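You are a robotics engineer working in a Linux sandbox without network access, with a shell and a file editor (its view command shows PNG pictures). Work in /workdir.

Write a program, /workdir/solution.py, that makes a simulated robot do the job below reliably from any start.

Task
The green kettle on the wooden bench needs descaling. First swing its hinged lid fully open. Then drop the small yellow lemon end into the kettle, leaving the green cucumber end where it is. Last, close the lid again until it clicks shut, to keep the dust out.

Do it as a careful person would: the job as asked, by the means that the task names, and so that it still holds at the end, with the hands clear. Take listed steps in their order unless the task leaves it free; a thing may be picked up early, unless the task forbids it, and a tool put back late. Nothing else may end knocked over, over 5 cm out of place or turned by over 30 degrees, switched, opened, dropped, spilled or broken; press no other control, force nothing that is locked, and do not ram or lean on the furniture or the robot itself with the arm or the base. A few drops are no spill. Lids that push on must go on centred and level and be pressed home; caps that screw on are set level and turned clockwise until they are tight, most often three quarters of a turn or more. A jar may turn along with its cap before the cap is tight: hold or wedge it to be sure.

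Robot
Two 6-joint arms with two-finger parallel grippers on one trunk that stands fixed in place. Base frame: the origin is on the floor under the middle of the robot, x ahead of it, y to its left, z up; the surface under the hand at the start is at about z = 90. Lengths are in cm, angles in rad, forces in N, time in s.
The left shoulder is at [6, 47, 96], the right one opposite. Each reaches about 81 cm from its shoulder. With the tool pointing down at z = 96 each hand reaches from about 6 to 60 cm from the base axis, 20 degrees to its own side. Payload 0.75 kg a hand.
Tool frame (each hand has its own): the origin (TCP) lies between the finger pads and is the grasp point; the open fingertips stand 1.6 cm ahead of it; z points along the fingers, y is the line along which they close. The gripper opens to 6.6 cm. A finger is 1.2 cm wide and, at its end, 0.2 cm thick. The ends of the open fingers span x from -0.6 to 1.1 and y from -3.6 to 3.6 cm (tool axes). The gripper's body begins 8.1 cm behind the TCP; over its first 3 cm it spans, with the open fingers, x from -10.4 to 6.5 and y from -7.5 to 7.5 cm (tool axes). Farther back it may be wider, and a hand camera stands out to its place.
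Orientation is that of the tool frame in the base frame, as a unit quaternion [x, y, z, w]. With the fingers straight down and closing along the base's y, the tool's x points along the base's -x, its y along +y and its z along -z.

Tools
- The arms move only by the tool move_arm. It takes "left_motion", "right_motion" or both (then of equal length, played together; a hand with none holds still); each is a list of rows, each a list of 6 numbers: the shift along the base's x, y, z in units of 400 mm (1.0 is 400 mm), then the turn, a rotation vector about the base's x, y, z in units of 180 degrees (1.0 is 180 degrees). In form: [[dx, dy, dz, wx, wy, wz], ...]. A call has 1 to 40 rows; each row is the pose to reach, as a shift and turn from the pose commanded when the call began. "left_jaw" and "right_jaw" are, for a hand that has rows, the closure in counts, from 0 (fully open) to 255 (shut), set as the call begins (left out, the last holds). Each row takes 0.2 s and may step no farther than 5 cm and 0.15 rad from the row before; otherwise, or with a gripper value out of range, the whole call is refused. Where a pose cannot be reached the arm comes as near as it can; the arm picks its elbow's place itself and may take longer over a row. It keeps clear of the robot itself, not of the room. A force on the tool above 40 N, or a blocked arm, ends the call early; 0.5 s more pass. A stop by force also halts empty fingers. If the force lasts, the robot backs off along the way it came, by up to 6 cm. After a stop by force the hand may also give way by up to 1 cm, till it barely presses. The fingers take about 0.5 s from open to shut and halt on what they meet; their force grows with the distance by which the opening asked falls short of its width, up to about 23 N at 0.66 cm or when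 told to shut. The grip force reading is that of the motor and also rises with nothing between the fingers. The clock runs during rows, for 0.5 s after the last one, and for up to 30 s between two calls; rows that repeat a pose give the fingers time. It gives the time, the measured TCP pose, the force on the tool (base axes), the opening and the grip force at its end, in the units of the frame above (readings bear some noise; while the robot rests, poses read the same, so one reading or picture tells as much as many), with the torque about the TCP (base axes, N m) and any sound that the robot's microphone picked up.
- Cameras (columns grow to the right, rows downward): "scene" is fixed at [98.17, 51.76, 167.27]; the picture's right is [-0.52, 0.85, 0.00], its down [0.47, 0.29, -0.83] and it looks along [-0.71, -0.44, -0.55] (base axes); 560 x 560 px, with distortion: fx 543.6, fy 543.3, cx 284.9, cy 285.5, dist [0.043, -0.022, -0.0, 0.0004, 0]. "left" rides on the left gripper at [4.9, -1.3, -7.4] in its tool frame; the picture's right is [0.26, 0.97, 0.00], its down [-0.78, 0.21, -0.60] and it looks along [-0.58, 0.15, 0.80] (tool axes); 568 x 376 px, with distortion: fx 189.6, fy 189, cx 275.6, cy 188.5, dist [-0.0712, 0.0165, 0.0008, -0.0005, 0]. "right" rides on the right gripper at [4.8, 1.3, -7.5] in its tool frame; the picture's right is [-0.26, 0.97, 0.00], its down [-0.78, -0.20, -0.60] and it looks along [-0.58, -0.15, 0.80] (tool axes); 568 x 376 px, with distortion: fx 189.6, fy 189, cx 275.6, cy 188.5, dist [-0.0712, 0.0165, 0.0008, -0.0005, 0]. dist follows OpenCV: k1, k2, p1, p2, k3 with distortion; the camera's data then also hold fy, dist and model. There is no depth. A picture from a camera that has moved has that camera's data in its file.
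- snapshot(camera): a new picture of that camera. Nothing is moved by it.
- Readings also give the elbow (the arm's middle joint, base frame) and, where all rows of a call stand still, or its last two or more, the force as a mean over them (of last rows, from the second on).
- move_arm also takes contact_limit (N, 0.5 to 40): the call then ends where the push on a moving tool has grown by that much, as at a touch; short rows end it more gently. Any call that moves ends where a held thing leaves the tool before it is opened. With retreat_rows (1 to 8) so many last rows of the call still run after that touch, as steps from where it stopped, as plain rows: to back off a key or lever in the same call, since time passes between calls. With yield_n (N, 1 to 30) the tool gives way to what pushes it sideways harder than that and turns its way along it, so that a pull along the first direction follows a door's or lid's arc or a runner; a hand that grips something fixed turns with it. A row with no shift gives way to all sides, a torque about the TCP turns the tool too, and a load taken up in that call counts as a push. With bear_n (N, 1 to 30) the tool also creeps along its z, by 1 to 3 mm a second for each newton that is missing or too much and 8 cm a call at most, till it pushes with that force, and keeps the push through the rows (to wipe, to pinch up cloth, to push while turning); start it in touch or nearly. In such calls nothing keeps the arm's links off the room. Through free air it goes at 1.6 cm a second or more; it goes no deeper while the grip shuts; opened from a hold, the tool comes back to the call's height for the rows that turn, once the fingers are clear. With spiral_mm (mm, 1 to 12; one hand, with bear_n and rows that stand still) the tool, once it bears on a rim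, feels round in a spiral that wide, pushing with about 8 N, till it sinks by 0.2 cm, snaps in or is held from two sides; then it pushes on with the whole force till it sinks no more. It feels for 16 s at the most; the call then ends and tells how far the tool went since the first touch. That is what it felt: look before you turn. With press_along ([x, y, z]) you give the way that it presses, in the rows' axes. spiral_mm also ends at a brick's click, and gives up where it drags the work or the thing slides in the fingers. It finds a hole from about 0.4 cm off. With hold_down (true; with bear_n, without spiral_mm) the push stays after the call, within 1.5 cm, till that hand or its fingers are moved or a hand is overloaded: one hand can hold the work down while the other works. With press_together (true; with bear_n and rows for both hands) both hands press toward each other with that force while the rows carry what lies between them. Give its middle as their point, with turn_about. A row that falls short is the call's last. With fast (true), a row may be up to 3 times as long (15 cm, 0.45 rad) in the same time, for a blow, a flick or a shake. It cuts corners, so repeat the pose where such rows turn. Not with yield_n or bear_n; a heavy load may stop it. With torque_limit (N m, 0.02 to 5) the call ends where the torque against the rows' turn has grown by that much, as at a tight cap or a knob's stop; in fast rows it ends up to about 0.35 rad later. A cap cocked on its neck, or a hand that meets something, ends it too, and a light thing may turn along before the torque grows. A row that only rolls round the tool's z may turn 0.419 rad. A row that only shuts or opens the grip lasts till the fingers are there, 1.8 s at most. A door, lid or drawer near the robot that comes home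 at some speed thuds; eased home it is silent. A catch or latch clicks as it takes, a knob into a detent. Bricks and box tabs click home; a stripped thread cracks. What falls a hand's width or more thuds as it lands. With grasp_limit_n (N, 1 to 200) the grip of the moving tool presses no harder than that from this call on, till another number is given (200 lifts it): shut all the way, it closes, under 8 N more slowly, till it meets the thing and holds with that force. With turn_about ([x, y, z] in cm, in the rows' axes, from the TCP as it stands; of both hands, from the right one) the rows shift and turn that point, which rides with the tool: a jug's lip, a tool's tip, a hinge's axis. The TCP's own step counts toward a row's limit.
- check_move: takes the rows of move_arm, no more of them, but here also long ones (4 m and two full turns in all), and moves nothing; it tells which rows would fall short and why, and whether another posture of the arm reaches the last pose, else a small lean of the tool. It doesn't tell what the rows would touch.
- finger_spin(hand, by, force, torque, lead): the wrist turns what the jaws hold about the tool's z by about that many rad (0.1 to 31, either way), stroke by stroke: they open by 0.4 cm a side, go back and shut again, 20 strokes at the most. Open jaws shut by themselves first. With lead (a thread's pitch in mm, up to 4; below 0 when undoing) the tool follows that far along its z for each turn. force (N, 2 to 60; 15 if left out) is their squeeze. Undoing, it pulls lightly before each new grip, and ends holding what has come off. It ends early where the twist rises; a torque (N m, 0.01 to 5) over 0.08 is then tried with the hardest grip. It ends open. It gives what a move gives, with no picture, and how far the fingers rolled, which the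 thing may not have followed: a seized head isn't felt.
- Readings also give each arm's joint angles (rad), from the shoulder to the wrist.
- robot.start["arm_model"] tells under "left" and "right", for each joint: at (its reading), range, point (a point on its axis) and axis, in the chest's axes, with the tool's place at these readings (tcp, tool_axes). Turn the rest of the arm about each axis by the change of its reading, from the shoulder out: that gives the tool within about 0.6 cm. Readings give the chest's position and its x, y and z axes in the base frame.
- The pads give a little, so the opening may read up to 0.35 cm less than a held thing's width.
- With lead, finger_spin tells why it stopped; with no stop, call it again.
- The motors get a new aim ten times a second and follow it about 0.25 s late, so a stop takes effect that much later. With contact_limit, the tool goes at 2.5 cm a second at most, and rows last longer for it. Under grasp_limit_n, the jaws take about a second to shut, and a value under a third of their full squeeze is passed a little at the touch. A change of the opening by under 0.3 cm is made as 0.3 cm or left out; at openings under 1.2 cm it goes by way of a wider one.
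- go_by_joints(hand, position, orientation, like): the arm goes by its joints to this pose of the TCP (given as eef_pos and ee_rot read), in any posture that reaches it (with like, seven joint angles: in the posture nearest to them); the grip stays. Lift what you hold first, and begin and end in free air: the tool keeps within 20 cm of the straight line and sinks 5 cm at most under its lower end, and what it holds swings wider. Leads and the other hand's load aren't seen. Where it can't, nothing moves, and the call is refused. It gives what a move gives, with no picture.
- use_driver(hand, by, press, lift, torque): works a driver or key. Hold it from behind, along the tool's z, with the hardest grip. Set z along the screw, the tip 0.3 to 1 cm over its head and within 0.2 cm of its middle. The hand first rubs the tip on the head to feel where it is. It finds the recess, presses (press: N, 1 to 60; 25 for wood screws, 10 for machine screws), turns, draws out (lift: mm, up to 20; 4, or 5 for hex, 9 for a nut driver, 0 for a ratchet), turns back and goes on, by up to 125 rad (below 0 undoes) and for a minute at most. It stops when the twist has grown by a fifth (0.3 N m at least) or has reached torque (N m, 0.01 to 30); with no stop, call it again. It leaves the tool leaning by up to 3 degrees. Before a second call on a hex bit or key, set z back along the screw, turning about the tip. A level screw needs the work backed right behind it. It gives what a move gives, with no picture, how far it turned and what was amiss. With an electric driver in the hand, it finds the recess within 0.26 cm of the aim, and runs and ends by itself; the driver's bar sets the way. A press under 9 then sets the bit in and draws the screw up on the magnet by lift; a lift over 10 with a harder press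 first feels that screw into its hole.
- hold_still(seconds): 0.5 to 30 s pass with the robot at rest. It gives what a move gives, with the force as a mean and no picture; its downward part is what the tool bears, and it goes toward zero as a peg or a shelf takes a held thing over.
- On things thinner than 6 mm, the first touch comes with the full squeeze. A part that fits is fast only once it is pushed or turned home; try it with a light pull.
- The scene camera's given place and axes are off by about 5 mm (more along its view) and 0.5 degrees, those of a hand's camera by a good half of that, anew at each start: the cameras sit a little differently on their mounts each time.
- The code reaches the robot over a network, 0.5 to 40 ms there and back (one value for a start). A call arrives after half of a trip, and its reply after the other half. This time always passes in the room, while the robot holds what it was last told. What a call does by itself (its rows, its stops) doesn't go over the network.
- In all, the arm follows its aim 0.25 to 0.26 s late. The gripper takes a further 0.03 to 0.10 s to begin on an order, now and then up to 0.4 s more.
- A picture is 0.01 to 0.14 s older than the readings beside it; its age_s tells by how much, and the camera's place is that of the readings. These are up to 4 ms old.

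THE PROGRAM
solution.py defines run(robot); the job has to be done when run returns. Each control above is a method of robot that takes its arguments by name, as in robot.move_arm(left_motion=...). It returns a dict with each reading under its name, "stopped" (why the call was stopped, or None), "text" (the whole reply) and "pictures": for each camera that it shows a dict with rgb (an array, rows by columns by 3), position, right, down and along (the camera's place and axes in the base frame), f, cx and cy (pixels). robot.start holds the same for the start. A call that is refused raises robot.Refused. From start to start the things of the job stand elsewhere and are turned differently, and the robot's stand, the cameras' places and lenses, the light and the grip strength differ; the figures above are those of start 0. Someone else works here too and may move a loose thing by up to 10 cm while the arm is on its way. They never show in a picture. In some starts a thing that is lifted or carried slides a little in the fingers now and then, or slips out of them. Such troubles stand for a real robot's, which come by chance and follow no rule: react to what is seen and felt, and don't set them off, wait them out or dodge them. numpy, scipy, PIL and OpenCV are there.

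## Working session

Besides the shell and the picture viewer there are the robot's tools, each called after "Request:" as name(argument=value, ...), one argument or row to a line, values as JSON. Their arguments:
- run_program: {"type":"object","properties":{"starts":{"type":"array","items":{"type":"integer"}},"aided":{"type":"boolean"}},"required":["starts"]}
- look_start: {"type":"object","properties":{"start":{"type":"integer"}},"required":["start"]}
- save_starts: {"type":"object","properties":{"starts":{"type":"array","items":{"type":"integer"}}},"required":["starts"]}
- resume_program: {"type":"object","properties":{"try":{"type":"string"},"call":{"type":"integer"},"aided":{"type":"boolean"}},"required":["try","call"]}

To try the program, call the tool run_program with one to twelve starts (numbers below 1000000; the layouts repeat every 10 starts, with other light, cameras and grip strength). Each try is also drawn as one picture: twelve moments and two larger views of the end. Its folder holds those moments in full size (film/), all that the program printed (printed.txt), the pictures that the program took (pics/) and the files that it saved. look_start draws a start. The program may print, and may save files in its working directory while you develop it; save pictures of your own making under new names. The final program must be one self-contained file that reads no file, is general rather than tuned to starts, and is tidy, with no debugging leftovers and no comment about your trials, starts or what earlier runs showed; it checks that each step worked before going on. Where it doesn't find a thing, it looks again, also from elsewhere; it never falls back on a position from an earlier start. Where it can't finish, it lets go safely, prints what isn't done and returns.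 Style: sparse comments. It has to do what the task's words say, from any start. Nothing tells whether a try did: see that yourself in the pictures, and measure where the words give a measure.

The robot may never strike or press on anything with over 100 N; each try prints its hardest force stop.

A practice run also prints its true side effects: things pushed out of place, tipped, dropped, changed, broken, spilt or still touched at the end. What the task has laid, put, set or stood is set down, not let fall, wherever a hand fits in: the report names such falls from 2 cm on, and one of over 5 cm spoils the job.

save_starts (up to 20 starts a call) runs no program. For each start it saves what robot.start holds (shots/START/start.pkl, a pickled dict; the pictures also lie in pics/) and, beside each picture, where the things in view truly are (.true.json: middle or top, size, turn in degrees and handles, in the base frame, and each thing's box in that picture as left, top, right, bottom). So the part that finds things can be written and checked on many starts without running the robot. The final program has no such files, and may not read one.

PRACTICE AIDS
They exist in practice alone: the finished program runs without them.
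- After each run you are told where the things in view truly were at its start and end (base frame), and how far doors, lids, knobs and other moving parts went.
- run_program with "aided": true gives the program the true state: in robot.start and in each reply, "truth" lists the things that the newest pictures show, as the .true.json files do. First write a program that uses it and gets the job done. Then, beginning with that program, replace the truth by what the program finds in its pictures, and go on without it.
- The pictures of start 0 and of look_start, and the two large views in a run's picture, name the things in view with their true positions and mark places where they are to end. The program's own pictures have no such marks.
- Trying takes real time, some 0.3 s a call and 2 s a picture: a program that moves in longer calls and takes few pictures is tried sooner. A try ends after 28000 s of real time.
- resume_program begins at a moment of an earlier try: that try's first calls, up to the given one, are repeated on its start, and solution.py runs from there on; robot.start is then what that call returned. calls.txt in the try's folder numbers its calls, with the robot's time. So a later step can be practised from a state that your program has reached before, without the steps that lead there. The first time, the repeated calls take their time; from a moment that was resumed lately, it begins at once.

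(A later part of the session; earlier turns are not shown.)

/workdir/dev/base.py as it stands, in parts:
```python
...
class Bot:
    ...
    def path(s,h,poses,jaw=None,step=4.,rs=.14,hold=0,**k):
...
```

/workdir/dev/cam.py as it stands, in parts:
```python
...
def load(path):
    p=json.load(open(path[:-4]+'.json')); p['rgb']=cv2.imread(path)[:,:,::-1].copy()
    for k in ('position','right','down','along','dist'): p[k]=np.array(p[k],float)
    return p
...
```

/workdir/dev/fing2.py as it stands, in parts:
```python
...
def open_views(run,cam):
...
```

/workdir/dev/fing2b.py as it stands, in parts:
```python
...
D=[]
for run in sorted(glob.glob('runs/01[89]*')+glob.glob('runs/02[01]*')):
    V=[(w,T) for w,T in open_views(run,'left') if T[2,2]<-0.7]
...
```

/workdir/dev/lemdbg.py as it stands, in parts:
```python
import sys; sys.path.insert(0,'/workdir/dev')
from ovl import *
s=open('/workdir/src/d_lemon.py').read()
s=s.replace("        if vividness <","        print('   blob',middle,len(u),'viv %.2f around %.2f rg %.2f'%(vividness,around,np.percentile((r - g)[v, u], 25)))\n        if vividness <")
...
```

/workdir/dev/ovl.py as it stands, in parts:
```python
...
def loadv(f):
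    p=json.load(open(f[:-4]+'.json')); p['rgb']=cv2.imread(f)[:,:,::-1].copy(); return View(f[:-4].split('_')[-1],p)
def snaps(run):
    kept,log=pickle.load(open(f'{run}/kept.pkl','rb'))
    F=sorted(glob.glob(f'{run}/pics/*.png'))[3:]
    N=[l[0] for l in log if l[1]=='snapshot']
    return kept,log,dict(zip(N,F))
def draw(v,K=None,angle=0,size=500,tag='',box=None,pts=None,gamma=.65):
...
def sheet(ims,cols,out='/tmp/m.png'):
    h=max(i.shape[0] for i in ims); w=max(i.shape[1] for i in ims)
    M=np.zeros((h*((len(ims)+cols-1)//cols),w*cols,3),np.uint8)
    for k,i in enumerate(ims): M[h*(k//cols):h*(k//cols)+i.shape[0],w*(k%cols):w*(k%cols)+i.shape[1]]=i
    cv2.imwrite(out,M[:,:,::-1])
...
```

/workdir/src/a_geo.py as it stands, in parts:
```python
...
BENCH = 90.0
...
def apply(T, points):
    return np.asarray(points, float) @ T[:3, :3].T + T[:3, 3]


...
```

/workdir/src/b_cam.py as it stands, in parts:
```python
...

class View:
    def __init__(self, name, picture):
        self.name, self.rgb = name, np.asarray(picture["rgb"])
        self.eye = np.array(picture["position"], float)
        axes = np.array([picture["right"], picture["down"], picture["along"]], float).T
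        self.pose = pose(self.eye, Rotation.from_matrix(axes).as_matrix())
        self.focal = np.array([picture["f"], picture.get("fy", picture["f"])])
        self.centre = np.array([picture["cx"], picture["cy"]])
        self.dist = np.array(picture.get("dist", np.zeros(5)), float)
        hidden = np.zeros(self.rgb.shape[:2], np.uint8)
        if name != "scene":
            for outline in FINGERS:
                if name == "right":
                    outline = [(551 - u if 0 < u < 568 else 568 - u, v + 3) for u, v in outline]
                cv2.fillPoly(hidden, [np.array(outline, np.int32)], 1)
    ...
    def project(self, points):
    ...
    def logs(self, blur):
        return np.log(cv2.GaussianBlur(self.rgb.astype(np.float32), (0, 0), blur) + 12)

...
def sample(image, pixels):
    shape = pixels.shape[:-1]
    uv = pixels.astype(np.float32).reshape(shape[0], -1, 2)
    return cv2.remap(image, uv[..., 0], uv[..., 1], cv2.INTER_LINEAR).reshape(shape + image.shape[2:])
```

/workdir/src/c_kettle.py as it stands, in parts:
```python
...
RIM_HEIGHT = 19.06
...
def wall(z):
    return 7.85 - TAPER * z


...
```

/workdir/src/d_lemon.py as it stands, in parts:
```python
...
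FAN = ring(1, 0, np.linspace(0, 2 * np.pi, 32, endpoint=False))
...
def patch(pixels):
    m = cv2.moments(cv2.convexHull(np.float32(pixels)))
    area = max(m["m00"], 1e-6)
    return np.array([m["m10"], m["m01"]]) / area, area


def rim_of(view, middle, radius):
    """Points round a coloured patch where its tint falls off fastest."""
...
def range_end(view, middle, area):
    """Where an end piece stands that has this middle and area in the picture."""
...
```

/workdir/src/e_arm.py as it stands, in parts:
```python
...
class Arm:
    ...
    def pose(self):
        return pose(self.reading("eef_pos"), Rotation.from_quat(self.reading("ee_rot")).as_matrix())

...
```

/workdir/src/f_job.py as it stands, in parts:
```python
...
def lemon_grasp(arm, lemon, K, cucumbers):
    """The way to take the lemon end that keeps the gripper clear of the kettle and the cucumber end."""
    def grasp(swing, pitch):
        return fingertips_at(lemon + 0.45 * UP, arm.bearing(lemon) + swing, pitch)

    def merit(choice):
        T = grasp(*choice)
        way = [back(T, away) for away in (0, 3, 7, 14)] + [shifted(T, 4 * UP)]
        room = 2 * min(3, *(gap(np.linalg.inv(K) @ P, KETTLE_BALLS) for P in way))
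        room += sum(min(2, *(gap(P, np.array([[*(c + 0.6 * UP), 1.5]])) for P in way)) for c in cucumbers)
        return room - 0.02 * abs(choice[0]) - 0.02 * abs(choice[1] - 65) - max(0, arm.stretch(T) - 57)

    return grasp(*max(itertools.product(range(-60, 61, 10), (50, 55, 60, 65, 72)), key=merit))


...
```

```bash
cd /workdir; cat > dev/lemstat.py <<'EOF'
import sys; sys.path.insert(0,'/workdir/dev')
from ovl import *
exec(open('/workdir/src/d_lemon.py').read())
rows=[]
for run in sorted(glob.glob('runs/01[89]*')+glob.glob('runs/02*')):
    kept,log,F=snaps(run); lem=None
    for n,k,a,rep in log:
        for t in rep.get('truth') or []:
            if t['name']=='lemon end': lem=np.array(t['centre'])
        if k!='snapshot' or lem is None: continue
        view=loadv(F[n]); Ks=[x for x in kept if x[0]<=n] or kept[:1]; K=Ks[-1][2]
        r, g, b = np.moveaxis(view.logs(0.6), 2, 0); tint = 2 * g - b - r
        mask = (r - g > -0.12) & (tint > 0.65)
        _, labels, stats, _ = cv2.connectedComponentsWithStats(mask.astype(np.uint8), connectivity=4)
        for label in np.flatnonzero(stats[1:, cv2.CC_STAT_AREA] >= 25) + 1:
            v, u = np.nonzero(labels == label); middle, area = patch(np.c_[u, v]); radius=np.sqrt(len(u) / np.pi)
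            if len(u) < 0.8 * area or max(np.ptp(u), np.ptp(v)) > 2.2 * min(np.ptp(u), np.ptp(v)): continue
            ringpx=(middle + 1.8 * radius * FAN[:, :2])[None]
            around = np.percentile(sample(tint, ringpx), 70); aroundy=sample(mask.astype(np.float32),ringpx).mean()
            place = range_end(view, *patch(rim_of(view, middle, radius)))
            stretch = (BENCH - view.eye[2]) / min(place[2] - view.eye[2], -1e-6)
            if not 0.6 < stretch < 1.45: continue
            place = view.eye + (place - view.eye) * stretch
            x, y, z = apply(np.linalg.inv(K), np.linspace(place, view.eye, 100)).T
            if ((np.hypot(x, y) < wall(z) - 1.2) & (z < RIM_HEIGHT)).any() or not (15 < place[0] < 66 and abs(place[1]) < 60): continue
            d=np.linalg.norm(place-view.eye); true=lem[2]<91.5 and np.linalg.norm((place-lem)[:2])<1.5+.1*d
            rows.append((run[5:],n,view.name,true,len(u),np.median(tint[v,u]),np.percentile(tint[v,u],85),around,aroundy,*np.percentile((r-g)[v,u],[25,50]),stretch,d,*place[:2]))
pickle.dump(rows,open('/tmp/lem.pkl','wb'))
EOF
python3 dev/lemstat.py; cat > dev/lemstat2.py <<'EOF'
import pickle,numpy as np
np.set_printoptions(precision=2,suppress=True,linewidth=200)
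R=pickle.load(open('/tmp/lem.pkl','rb')); T=np.array([r[3] for r in R]); X=np.array([r[4:] for r in R],float)
print('area viv viv85 around aroundy rg25 rg50 stretch d x y',T.sum(),(~T).sum())
print(np.percentile(X[T],[0,1,5,50,95,99,100],axis=0))
bad=~T&(X[:,2]>0.85)&(X[:,5]<0.3)
import collections
G=collections.defaultdict(list)
for r,x in zip(np.array(R,object)[bad],X[bad]): G[(r[2],int(round(x[-2]/8)),int(round(x[-1]/8)))].append((r[0],r[1],x))
for k,g in sorted(G.items(),key=lambda kv:-len(kv[1]))[:14]:
    x=max(g,key=lambda e:e[2][1]); print(k[0],len(g),*x)
EOF
python3 dev/lemstat2.py
```

```text
area viv viv85 around aroundy rg25 rg50 stretch d x y 515 456
[[  26.      0.8     0.92    0.08    0.     -0.05   -0.03    0.64   13.09   26.4     1.45]
 [  36.      0.83    0.99    0.1     0.      0.      0.04    0.67   13.4    27.65    1.51]
 [  61.4     0.92    1.15    0.12    0.      0.04    0.07    0.85   13.78   28.19    2.81]
 [ 228.      1.21    1.54    0.22    0.      0.09    0.13    1.01   50.41   36.48   15.13]
 [1161.6     1.52    1.83    0.4     0.      0.17    0.21    1.1   124.06   46.4    31.2 ]
 [1282.32    1.71    1.9     0.45    0.08    0.21    0.24    1.14  135.54   47.6    32.69]
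 [1463.      1.82    1.94    0.47    0.08    0.23    0.3     1.22  135.55   48.15   32.74]]
right 18 019_start9 74 [164.     1.12   1.4    0.79   0.33   0.27   0.3    1.15  49.06  62.49  27.55]
scene 18 019_start8 96 [ 46.     0.81   1.     1.19   0.03  -0.12  -0.11   0.7  111.98  63.48 -33.06]
scene 17 019_start14 64 [ 27.     1.06   1.24   0.84   0.11  -0.04   0.02   0.62 146.29  53.95 -51.54]
left 14 021_start25 138 [ 98.     1.19   1.49   1.19   0.32  -0.09  -0.04   0.65  55.01  54.54 -38.11]
scene 13 018_start6 90 [ 25.     0.97   1.36   0.97   0.09  -0.05   0.06   0.75 147.74  60.56 -40.45]
right 13 021_start26 104 [89.    0.95  1.15  0.3   0.19  0.25  0.29  0.95 54.28 64.24 29.88]
left 9 021_start26 51 [ 27.     1.03   1.29   0.53   0.11  -0.01   0.07   0.93  77.66  60.34 -47.98]
left 7 021_start27 88 [ 35.     1.1    1.36   0.45   0.    -0.06  -0.     0.86  82.39  53.22 -53.13]
scene 6 019_start14 30 [ 40.     1.11   1.34   1.14   0.03  -0.09  -0.05   0.89 150.33  57.69 -56.51]
right 6 020_start22 9 [93.    0.88  1.05  0.22  0.12  0.27  0.28  1.42 71.59 63.04 37.99]
left 4 021_start25 58 [ 60.     0.86   1.26   0.4    0.    -0.01   0.07   1.16  81.51  54.06 -51.14]
left 4 021_start25 189 [247.     1.03   1.38   0.29   0.1   -0.07   0.09   0.89  48.02  58.69 -32.59]
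scene 3 021_start30 1 [ 33.     1.04   1.06   1.18   0.    -0.12  -0.11   0.68 109.55  59.43 -38.69]
left 3 020_start21 51 [ 30.     0.85   0.96   0.51   0.03  -0.1   -0.07   1.26  83.79  65.26 -52.9 ]
```

```bash
cd /workdir; cat > dev/lemstat3.py <<'EOF'
import pickle,numpy as np
np.set_printoptions(precision=2,suppress=True,linewidth=200)
R=pickle.load(open('/tmp/lem.pkl','rb')); T=np.array([r[3] for r in R]); X=np.array([r[4:] for r in R],float)
area,viv,v85,ar,ay,rg,rg50,st,d,x,y=X.T
old=(viv>=np.maximum(.88,2*ar))&(rg<=.24)&(st>.7)&(st<1.25)
new=(v85>np.maximum(.9,2*ar))&(rg<=.24)&(rg>-.02)&(st>.7)&(st<1.3)&(ay<.1)
for m in old,new: print((m&T).sum(),T.sum(),(m&~T).sum())
for i in np.flatnonzero(new&~T): print('FP',*R[i][:3],X[i])
for i in np.flatnonzero(~new&T): print('miss',*R[i][:3],X[i])
EOF
python3 dev/lemstat3.py
```

```text
494 515 7
501 515 6
FP 019_start14 5 right [67.    0.81  0.94  0.22  0.    0.2   0.21  1.25 72.07 62.93 22.63]
FP 019_start14 68 right [62.    0.82  0.95  0.27  0.    0.24  0.27  1.2  70.24 61.51 21.31]
FP 019_start9 49 right [95.    0.89  1.1   0.2   0.09  0.24  0.26  1.3  67.31 60.4  29.36]
FP 019_start9 68 scene [100.     0.88   1.08   0.14   0.     0.09   0.1    0.9  127.34  29.66 -27.37]
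FP 021_start25 58 left [ 60.     0.86   1.26   0.4    0.    -0.01   0.07   1.16  81.51  54.06 -51.14]
FP 021_start25 213 scene [139.     1.22   1.76   0.05   0.     0.16   0.19   0.93 141.7   46.18  42.18]
miss 019_start14 5 right [63.    0.96  1.21  0.29  0.   -0.03 -0.    1.05 65.68 31.93 18.76]
miss 019_start14 18 right [63.    0.82  1.01  0.28  0.   -0.05 -0.03  0.88 52.12 31.52 18.36]
miss 019_start14 42 right [65.    0.98  1.18  0.28  0.   -0.02  0.01  1.07 65.22 32.08 18.71]
miss 019_start14 44 right [66.    0.98  1.18  0.29  0.   -0.02  0.    1.04 65.19 32.07 18.67]
miss 019_start8 9 right [40.    0.95  1.23  0.32  0.    0.17  0.2   0.69 52.97 37.78 18.29]
miss 019_start8 10 right [36.    0.91  1.19  0.31  0.    0.17  0.21  0.64 52.55 37.72 17.78]
miss 020_start13 35 scene [ 91.     0.96   1.4    0.23   0.     0.19   0.21   0.69 114.02  31.32   8.6 ]
miss 020_start15 11 right [35.    0.9   1.07  0.26  0.    0.14  0.17  0.7  58.02 35.43 26.3 ]
miss 020_start15 49 right [26.    0.85  0.98  0.3   0.    0.14  0.16  0.64 58.65 35.37 26.56]
miss 020_start18 56 left [389.     1.27   1.61   0.14   0.     0.     0.02   0.66  26.76  41.14  14.93]
miss 020_start21 19 right [38.    0.82  0.95  0.28  0.    0.06  0.07  0.67 49.45 39.78 29.18]
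miss 021_start23 140 scene [ 94.     1.     1.41   0.24   0.     0.15   0.17   0.67 110.62  34.87   1.48]
miss 021_start23 145 scene [ 94.     1.01   1.4    0.24   0.     0.15   0.17   0.67 110.62  34.88   1.47]
miss 021_start25 53 right [34.    0.84  1.1   0.3   0.    0.08  0.12  0.69 58.47 35.42 26.41]
```

```bash
cd /workdir; python3 - <<'EOF'
p='src/b_cam.py'; s=open(p).read()
s=s.replace('''

class View:
    def __init__(self, name, picture):
        self.name, self.rgb = name, np.asarray(picture["rgb"])
        self.eye = np.array(picture["position"], float)
''','''# Points on the inner and upper edges of the open fingers, each with the way off the finger, in the tool's frame.
FINGER_EDGES = np.array([(point, way) for side in (-1, 1) for tip, root, way in
                         [((-0.21, 3.37 * side, 0.8), (-2.09, 3.87 * side, -4.6), (0, -side, 0)),
                          ((1.23, 3.33 * side, 0.8), (1.85, 4.71 * side, -2.3), (1, 0, 0))]
                         for point in np.linspace(tip, root, 15)])


class View:
    def __init__(self, name, picture, shift=0.0):
        self.name, self.rgb = name, np.asarray(picture["rgb"])
        self.eye = np.array(picture["position"], float) + shift
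''')
s=s.rstrip('\n')+'''


def mount_error(shots):
    """How far a hand's camera is from its stated place, from (view, tool pose) pairs that show the open fingers."""
    shades = [view.logs(0.7)[..., 0] for view, _ in shots]
    error, grid = np.zeros(3), np.array(list(itertools.product(range(-4, 5), repeat=3)))
    for step in (0.28, 0.12, 0.05):
        tries = error + step * grid
        points, off = FINGER_EDGES[:, 0] - tries[:, None], max(0.7 * step, 0.06) * FINGER_EDGES[:, 1]
        score = -0.03 * (tries ** 2).sum(1)
        for shade, (view, T) in zip(shades, shots):
            outside, inside = (sample(shade, view.project(apply(T, side))) for side in (points + off, points - off))
            score += np.tanh(1.5 * (outside - inside)).mean(1)
        error = tries[score.argmax()]
    return error


'''
open(p,'w').write(s)
EOF
cat > dev/fing4.py <<'EOF'
import sys,time; sys.path.insert(0,'/workdir/dev')
from fing2 import *
B=pickle.load(open('/tmp/fing_d.pkl','rb')); E=[]
for run in sorted(glob.glob('runs/01[89]*')+glob.glob('runs/02[01]*')):
    V=[(w,T) for w,T in open_views(run,'left') if T[2,2]<-0.7][:3]
    if not V: continue
    v=loadv(run+'/pics/000_left.png'); T=v.pose@np.linalg.inv(np.linalg.inv(V[0][1])@V[0][0].pose)
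    t=time.time(); a=mount_error([(v,T)]); t=time.time()-t
    E.append([a-B[run,'left'][:3],mount_error([(v,T)]+V[:1])-B[run,'left'][:3],mount_error([(v,T)]+V)-B[run,'left'][:3]])
E=np.array(E); print(t); print(E.mean(0),E.std(0),np.abs(E).max(0),sep='\n')
E=[]
for s in range(20):
    st=pickle.load(open(f'shots/{s}/start.pkl','rb')); cam='right'; v=View(cam,st['pictures'][cam])
    T=pose(st[cam+'_eef_pos'],Rotation.from_quat(st[cam+'_ee_rot']).as_matrix()); E.append(mount_error([(v,T)])-B[f'shots{s}',cam][:3])
E=np.array(E); print(E.mean(0),E.std(0),np.abs(E).max(0))
EOF
python3 dev/fing4.py
```

```text
0.015160799026489258
[[-0.13 -0.2   0.3 ]
 [-0.1   0.01  0.35]
 [-0.08  0.03  0.31]]
[[0.25 0.19 0.62]
 [0.14 0.17 0.45]
 [0.11 0.16 0.37]]
[[0.66 0.51 1.97]
 [0.41 0.31 1.24]
 [0.3  0.32 0.99]]
[-0.02 -0.07  0.14] [0.08 0.08 0.27] [0.26 0.29 0.93]
```

```bash
cd /workdir; cat > dev/fing5.py <<'EOF'
import sys,time; sys.path.insert(0,'/workdir/dev')
from fing2 import *
B=pickle.load(open('/tmp/fing_d.pkl','rb'))
if not os.path.exists('/tmp/fv.pkl'):
  S=[]
  for run in sorted(glob.glob('runs/01[89]*')+glob.glob('runs/02[01]*')):
    V=[(w,T) for w,T in open_views(run,'left') if T[2,2]<-0.7][:3]
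    if not V: continue
    v=loadv(run+'/pics/000_left.png'); T=v.pose@np.linalg.inv(np.linalg.inv(V[0][1])@V[0][0].pose); S.append((run,[(v,T)]+V,B[run,'left'][:3]))
  for s in range(20):
    st=pickle.load(open(f'shots/{s}/start.pkl','rb')); cam='right'; v=View(cam,st['pictures'][cam])
    T=pose(st[cam+'_eef_pos'],Rotation.from_quat(st[cam+'_ee_rot']).as_matrix()); S.append((s,[(v,T)],B[f'shots{s}',cam][:3]))
  pickle.dump(S,open('/tmp/fv.pkl','wb'))
S=pickle.load(open('/tmp/fv.pkl','rb'))
def me(shots,levels,gain,lin):
    shades = [view.logs(0.7)[..., 0] for view, _ in shots]
    if lin: shades=[np.exp(s/2)/5 for s in shades]
    error = np.zeros(3)
    for step,n,o in levels:
        tries = error + step * np.array(list(itertools.product(range(-n, n+1), repeat=3)))
        points, off = FINGER_EDGES[:, 0] - tries[:, None], o * FINGER_EDGES[:, 1]
        score = -0.03 * (tries ** 2).sum(1)
        for shade, (view, T) in zip(shades, shots):
            outside, inside = (sample(shade, view.project(apply(T, side))) for side in (points + off, points - off))
            score += np.tanh(gain * (outside - inside)).mean(1)
        error = tries[score.argmax()]
    return error
for args in [([(.1,11,.08),(.04,6,.05)],1.5,0),([(.1,11,.08),(.04,6,.05)],1,1),([(.1,11,.08),(.04,6,.05)],3,1)]:
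    print(args)
    for name,sel in (('L start',lambda s:s[1][:1] if len(s[1])>1 else None),('L all',lambda s:s[1] if len(s[1])>1 else None),('R',lambda s:s[1] if len(s[1])==1 else None)):
        E=np.array([me(sel(s),*args)-s[2] for s in S if sel(s)]); print(' ',name,E.mean(0),E.std(0),np.abs(E).max(0))
EOF
python3 dev/fing5.py
```

```text
([(0.1, 11, 0.08), (0.04, 6, 0.05)], 1.5, 0)
  L start [-0.04 -0.25  0.02] [0.28 0.14 0.7 ] [0.52 0.51 1.25]
  L all [-0.04 -0.    0.21] [0.11 0.15 0.37] [0.26 0.32 0.91]
  R [-0.02 -0.07  0.14] [0.09 0.08 0.28] [0.26 0.3  0.9 ]
([(0.1, 11, 0.08), (0.04, 6, 0.05)], 1, 1)
  L start [ 0.14 -0.21 -0.45] [0.1  0.13 0.34] [0.23 0.33 0.72]
  L all [ 0.03 -0.07 -0.05] [0.12 0.15 0.4 ] [0.26 0.33 0.91]
  R [ 0.01 -0.04  0.04] [0.04 0.03 0.13] [0.16 0.15 0.41]
([(0.1, 11, 0.08), (0.04, 6, 0.05)], 3, 1)
  L start [ 0.02 -0.25 -0.16] [0.24 0.14 0.63] [0.52 0.52 1.37]
  L all [ 0.01 -0.06 -0.  ] [0.12 0.16 0.42] [0.26 0.33 0.88]
  R [ 0.02 -0.04  0.01] [0.05 0.03 0.13] [0.16 0.15 0.39]
```

```bash
cd /workdir; cat > dev/fing6.py <<'EOF'
src=open('/workdir/dev/fing5.py').read(); exec(src[:src.index('for args in')])
args=([(.1,11,.08),(.04,6,.05)],1,1); rows=[]
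for s in S[:25]:
    es=[me([x],*args) for x in s[1]]; rows.append((np.ptp([e[2] for e in es]),s,es))
for r in rows[::3]: print(r[1][0],r[1][2],'|',*r[2])
r=max(rows,key=lambda r:r[0]); print(r[1][0],*r[2])
sheet([draw(v,box=(276,205,150),size=600,gamma=.6,pts=v.project(apply(T,FINGER_EDGES[:,0]-e))) for (v,T),e in [(r[1][1][i],r[2][i]) for i in (0,3)]],2)
EOF
python3 dev/fing6.py
```

```text
runs/018_start1 [0.09 0.2  0.11] | [ 0.26 -0.1  -0.58] [0.04 0.16 0.18] [ 0.34 -0.1  -0.62] [ 0.3  -0.1  -0.56]
runs/018_start6 [ 0.32  0.07 -0.62] | [ 0.3   0.06 -0.5 ] [ 0.3   0.06 -0.48] [ 0.3  0.1 -0.6] [ 0.26  0.1  -0.56]
runs/019_start14 [-0.11  0.22  0.22] | [ 0.1  -0.06 -0.44] [-0.14  0.2   0.38] [-0.14  0.2   0.32] [-0.16  0.16  0.38]
runs/019_start9 [ 0.03 -0.14 -0.07] | [ 0.2  -0.44 -0.66] [ 0.   -0.2   0.06] [ 0.   -0.14  0.02] [ 0.   -0.16  0.04]
runs/020_start15 [0.25 0.19 0.16] | [ 0.44 -0.04 -0.42] [0.2  0.2  0.34] [0.24 0.14 0.22] [0.26 0.14 0.26]
runs/020_start18 [-0.07  0.63 -0.03] | [ 0.16  0.34 -0.68] [-0.1   0.6   0.18] [-0.1   0.56  0.1 ] [-0.06  0.56  0.08]
runs/020_start21 [-0.33  0.23  0.6 ] | [-0.14 -0.1  -0.12] [-0.4   0.2   0.84] [-0.14 -0.06 -0.04] [-0.14 -0.06  0.02]
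runs/021_start24 [0.08 0.26 0.01] | [ 0.26 -0.04 -0.58] [0.06 0.2  0.12] [0.06 0.2  0.08] [0.06 0.2  0.08]
runs/021_start27 [-0.56  0.43  0.56] | [-0.34  0.1  -0.14] [-0.56  0.4   0.76] [-0.56  0.4   0.68] [-0.6   0.36  0.7 ]
runs/020_start21 [-0.14 -0.1  -0.12] [-0.4   0.2   0.84] [-0.14 -0.06 -0.04] [-0.14 -0.06  0.02]
```

View /tmp/m.png

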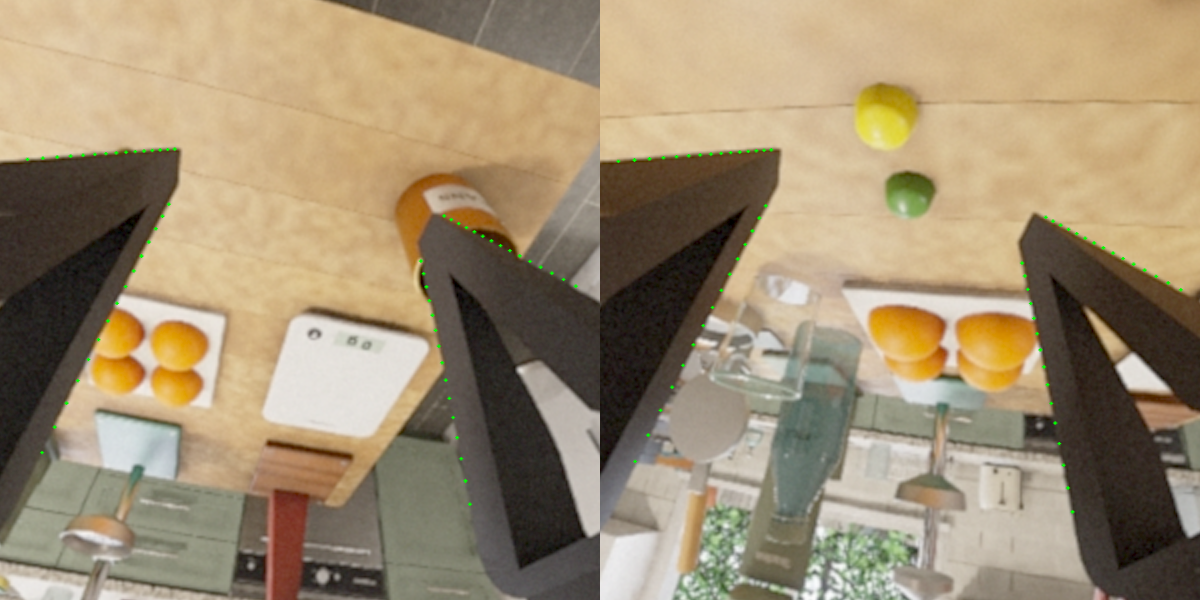

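```bash
cd /workdir; cat >> dev/fing3.py <<'EOF'
print()
F=r.fun[:-8].reshape(N,46)[:,:40].reshape(N,4,10)
print('left',np.median(F[L],0),'right',np.median(F[~L],0),sep='\n')
print(np.degrees(d[L,3:].mean(0)),np.degrees(d[~L,3:].mean(0)))
EOF
python3 dev/fing3.py | tail -12
```

```text
left
[[ 0.04 -0.25  0.11  0.08  0.1   0.12  0.17  0.21  0.18  0.36]
 [-0.1  -0.11  0.02 -0.27 -0.29 -0.24 -0.39 -0.36 -0.4  -0.36]
 [-0.05  0.1   0.17 -0.12  0.17  0.1   0.15  0.1   0.12  0.06]
 [-0.3  -0.3  -0.3  -0.24 -0.34 -0.23 -0.18 -0.24 -0.19 -0.2 ]]
right
[[-0.28  0.09  0.13 -0.01  0.2   0.04  0.18  0.05  0.07  0.13]
 [-0.37 -0.31 -0.12 -0.34 -0.17 -0.12 -0.1  -0.09 -0.14 -0.12]
 [ 0.28 -0.08  0.07 -0.16  0.16  0.33  0.28  0.11  0.   -0.08]
 [-0.18 -0.25 -0.16 -0.27 -0.13 -0.23 -0.17 -0.22 -0.14 -0.24]]
[-0.09  0.03  0.24] [-0.07 -0.03  0.26]
```

```bash
cd /workdir; cat > dev/fing7.py <<'EOF'
src=open('/workdir/dev/fing5.py').read(); exec(src[:src.index('for args in')])
s=[s for s in S if s[0]=='runs/020_start21'][0]; v,T=s[1][3]
sh=np.exp(v.logs(0.7)[...,0]/2)/5
for e in ([-.14,-.06,.02],[-.4,.2,.84],s[2]):
    P=FINGER_EDGES[:,0]-e; o=FINGER_EDGES[:,1]
    st=np.arange(-.5,.501,.02); pr=sample(sh,v.project(apply(T,P[:,None]+st[None,:,None]*o[:,None]))); g=pr[:,4:]-pr[:,:-4]
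    print(e); print(st[2:-2][g.argmax(1)].reshape(4,15)[:,::2])
print(g.max(1).reshape(4,15)[:,::2])
EOF
python3 dev/fing7.py
```

```text
[-0.14, -0.06, 0.02]
[[ 0.04  0.02  0.02  0.04  0.04  0.04  0.04 -0.38]
 [ 0.02  0.04  0.02  0.02  0.02  0.02  0.    0.02]
 [-0.02  0.04 -0.02 -0.02  0.02  0.28  0.02  0.02]
 [-0.04 -0.02 -0.02 -0.02 -0.02 -0.04 -0.02 -0.04]]
[-0.4, 0.2, 0.84]
[[ 0.42  0.4   0.4   0.4   0.42  0.46  0.02  0.02]
 [-0.04 -0.04 -0.04 -0.04 -0.04 -0.04 -0.04 -0.04]
 [ 0.04  0.02  0.04  0.04  0.04  0.08  0.06  0.06]
 [ 0.    0.02  0.02  0.02  0.02  0.02  0.    0.02]]
[-0.33  0.23  0.6 ]
[[ 0.4   0.4   0.4   0.4   0.4   0.46  0.    0.02]
 [-0.06 -0.04 -0.06 -0.06 -0.06 -0.06 -0.06 -0.06]
 [-0.08 -0.08 -0.08 -0.06 -0.08 -0.04 -0.04 -0.04]
 [ 0.02  0.02  0.02  0.02  0.02  0.02  0.02  0.38]]
[[0.75 0.82 0.86 0.52 0.98 0.35 0.41 0.67]
 [0.72 0.84 0.86 0.92 0.93 1.11 1.13 0.88]
 [0.61 0.41 0.55 0.71 0.65 0.26 0.84 0.89]
 [0.74 0.63 0.72 0.74 0.8  0.81 0.8  0.36]]
```

```bash
cd /workdir; ls src dev runs | head -120; wc -l src/*.py; cat src/build.sh
```

```text
dev:
ba.py
ba2.py
base.py
cam.py
fing.py
fing0.py
fing1.py
fing2.py
fing2b.py
fing3.py
fing4.py
fing5.py
fing6.py
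fing7.py
floor.py
floor2.py
kin.py
lag.py
lag2.py
lemdbg.py
lemstat.py
lemstat2.py
lemstat3.py
model.py
mont.py
ov0.py
ovl.py
stiff.py
sum.py
t_lemon.py
t_range.py
t_scene.py
tr.py
vw.py

runs:
002_start0
003_start0
004_start0
005_start0
006_start0
007_start0
008_start0
009_start1
009_start2
009_start3
009_start4
009_start5
009_start6
010_start0
011_start0
012_start0
013_start0
013_start4
014_start0
015_start0
015_start2
016_start1
016_start2
016_start4
017_start1
017_start3
017_start4
018_start1
018_start3
018_start5
018_start6
019_start10
019_start12
019_start14
019_start7
019_start8
019_start9
020_start11
020_start13
020_start15
020_start16
020_start17
020_start18
020_start19
020_start20
020_start21
020_start22
021_start23
021_start24
021_start25
021_start26
021_start27
021_start30

src:
a_geo.py
b_cam.py
build.sh
c_kettle.py
d_lemon.py
e_arm.py
f_head.py
f_job.py
f_job_v1.txt
f_test.py
y_fault.py
z_debug.py
   60 src/a_geo.py
   87 src/b_cam.py
  213 src/c_kettle.py
   86 src/d_lemon.py
  197 src/e_arm.py
   35 src/f_head.py
  468 src/f_job.py
   43 src/f_test.py
   37 src/y_fault.py
   47 src/z_debug.py
 1273 total
cd /workdir/src; cat a_geo.py b_cam.py c_kettle.py d_lemon.py e_arm.py f_job.py z_debug.py > ../solution.py
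```

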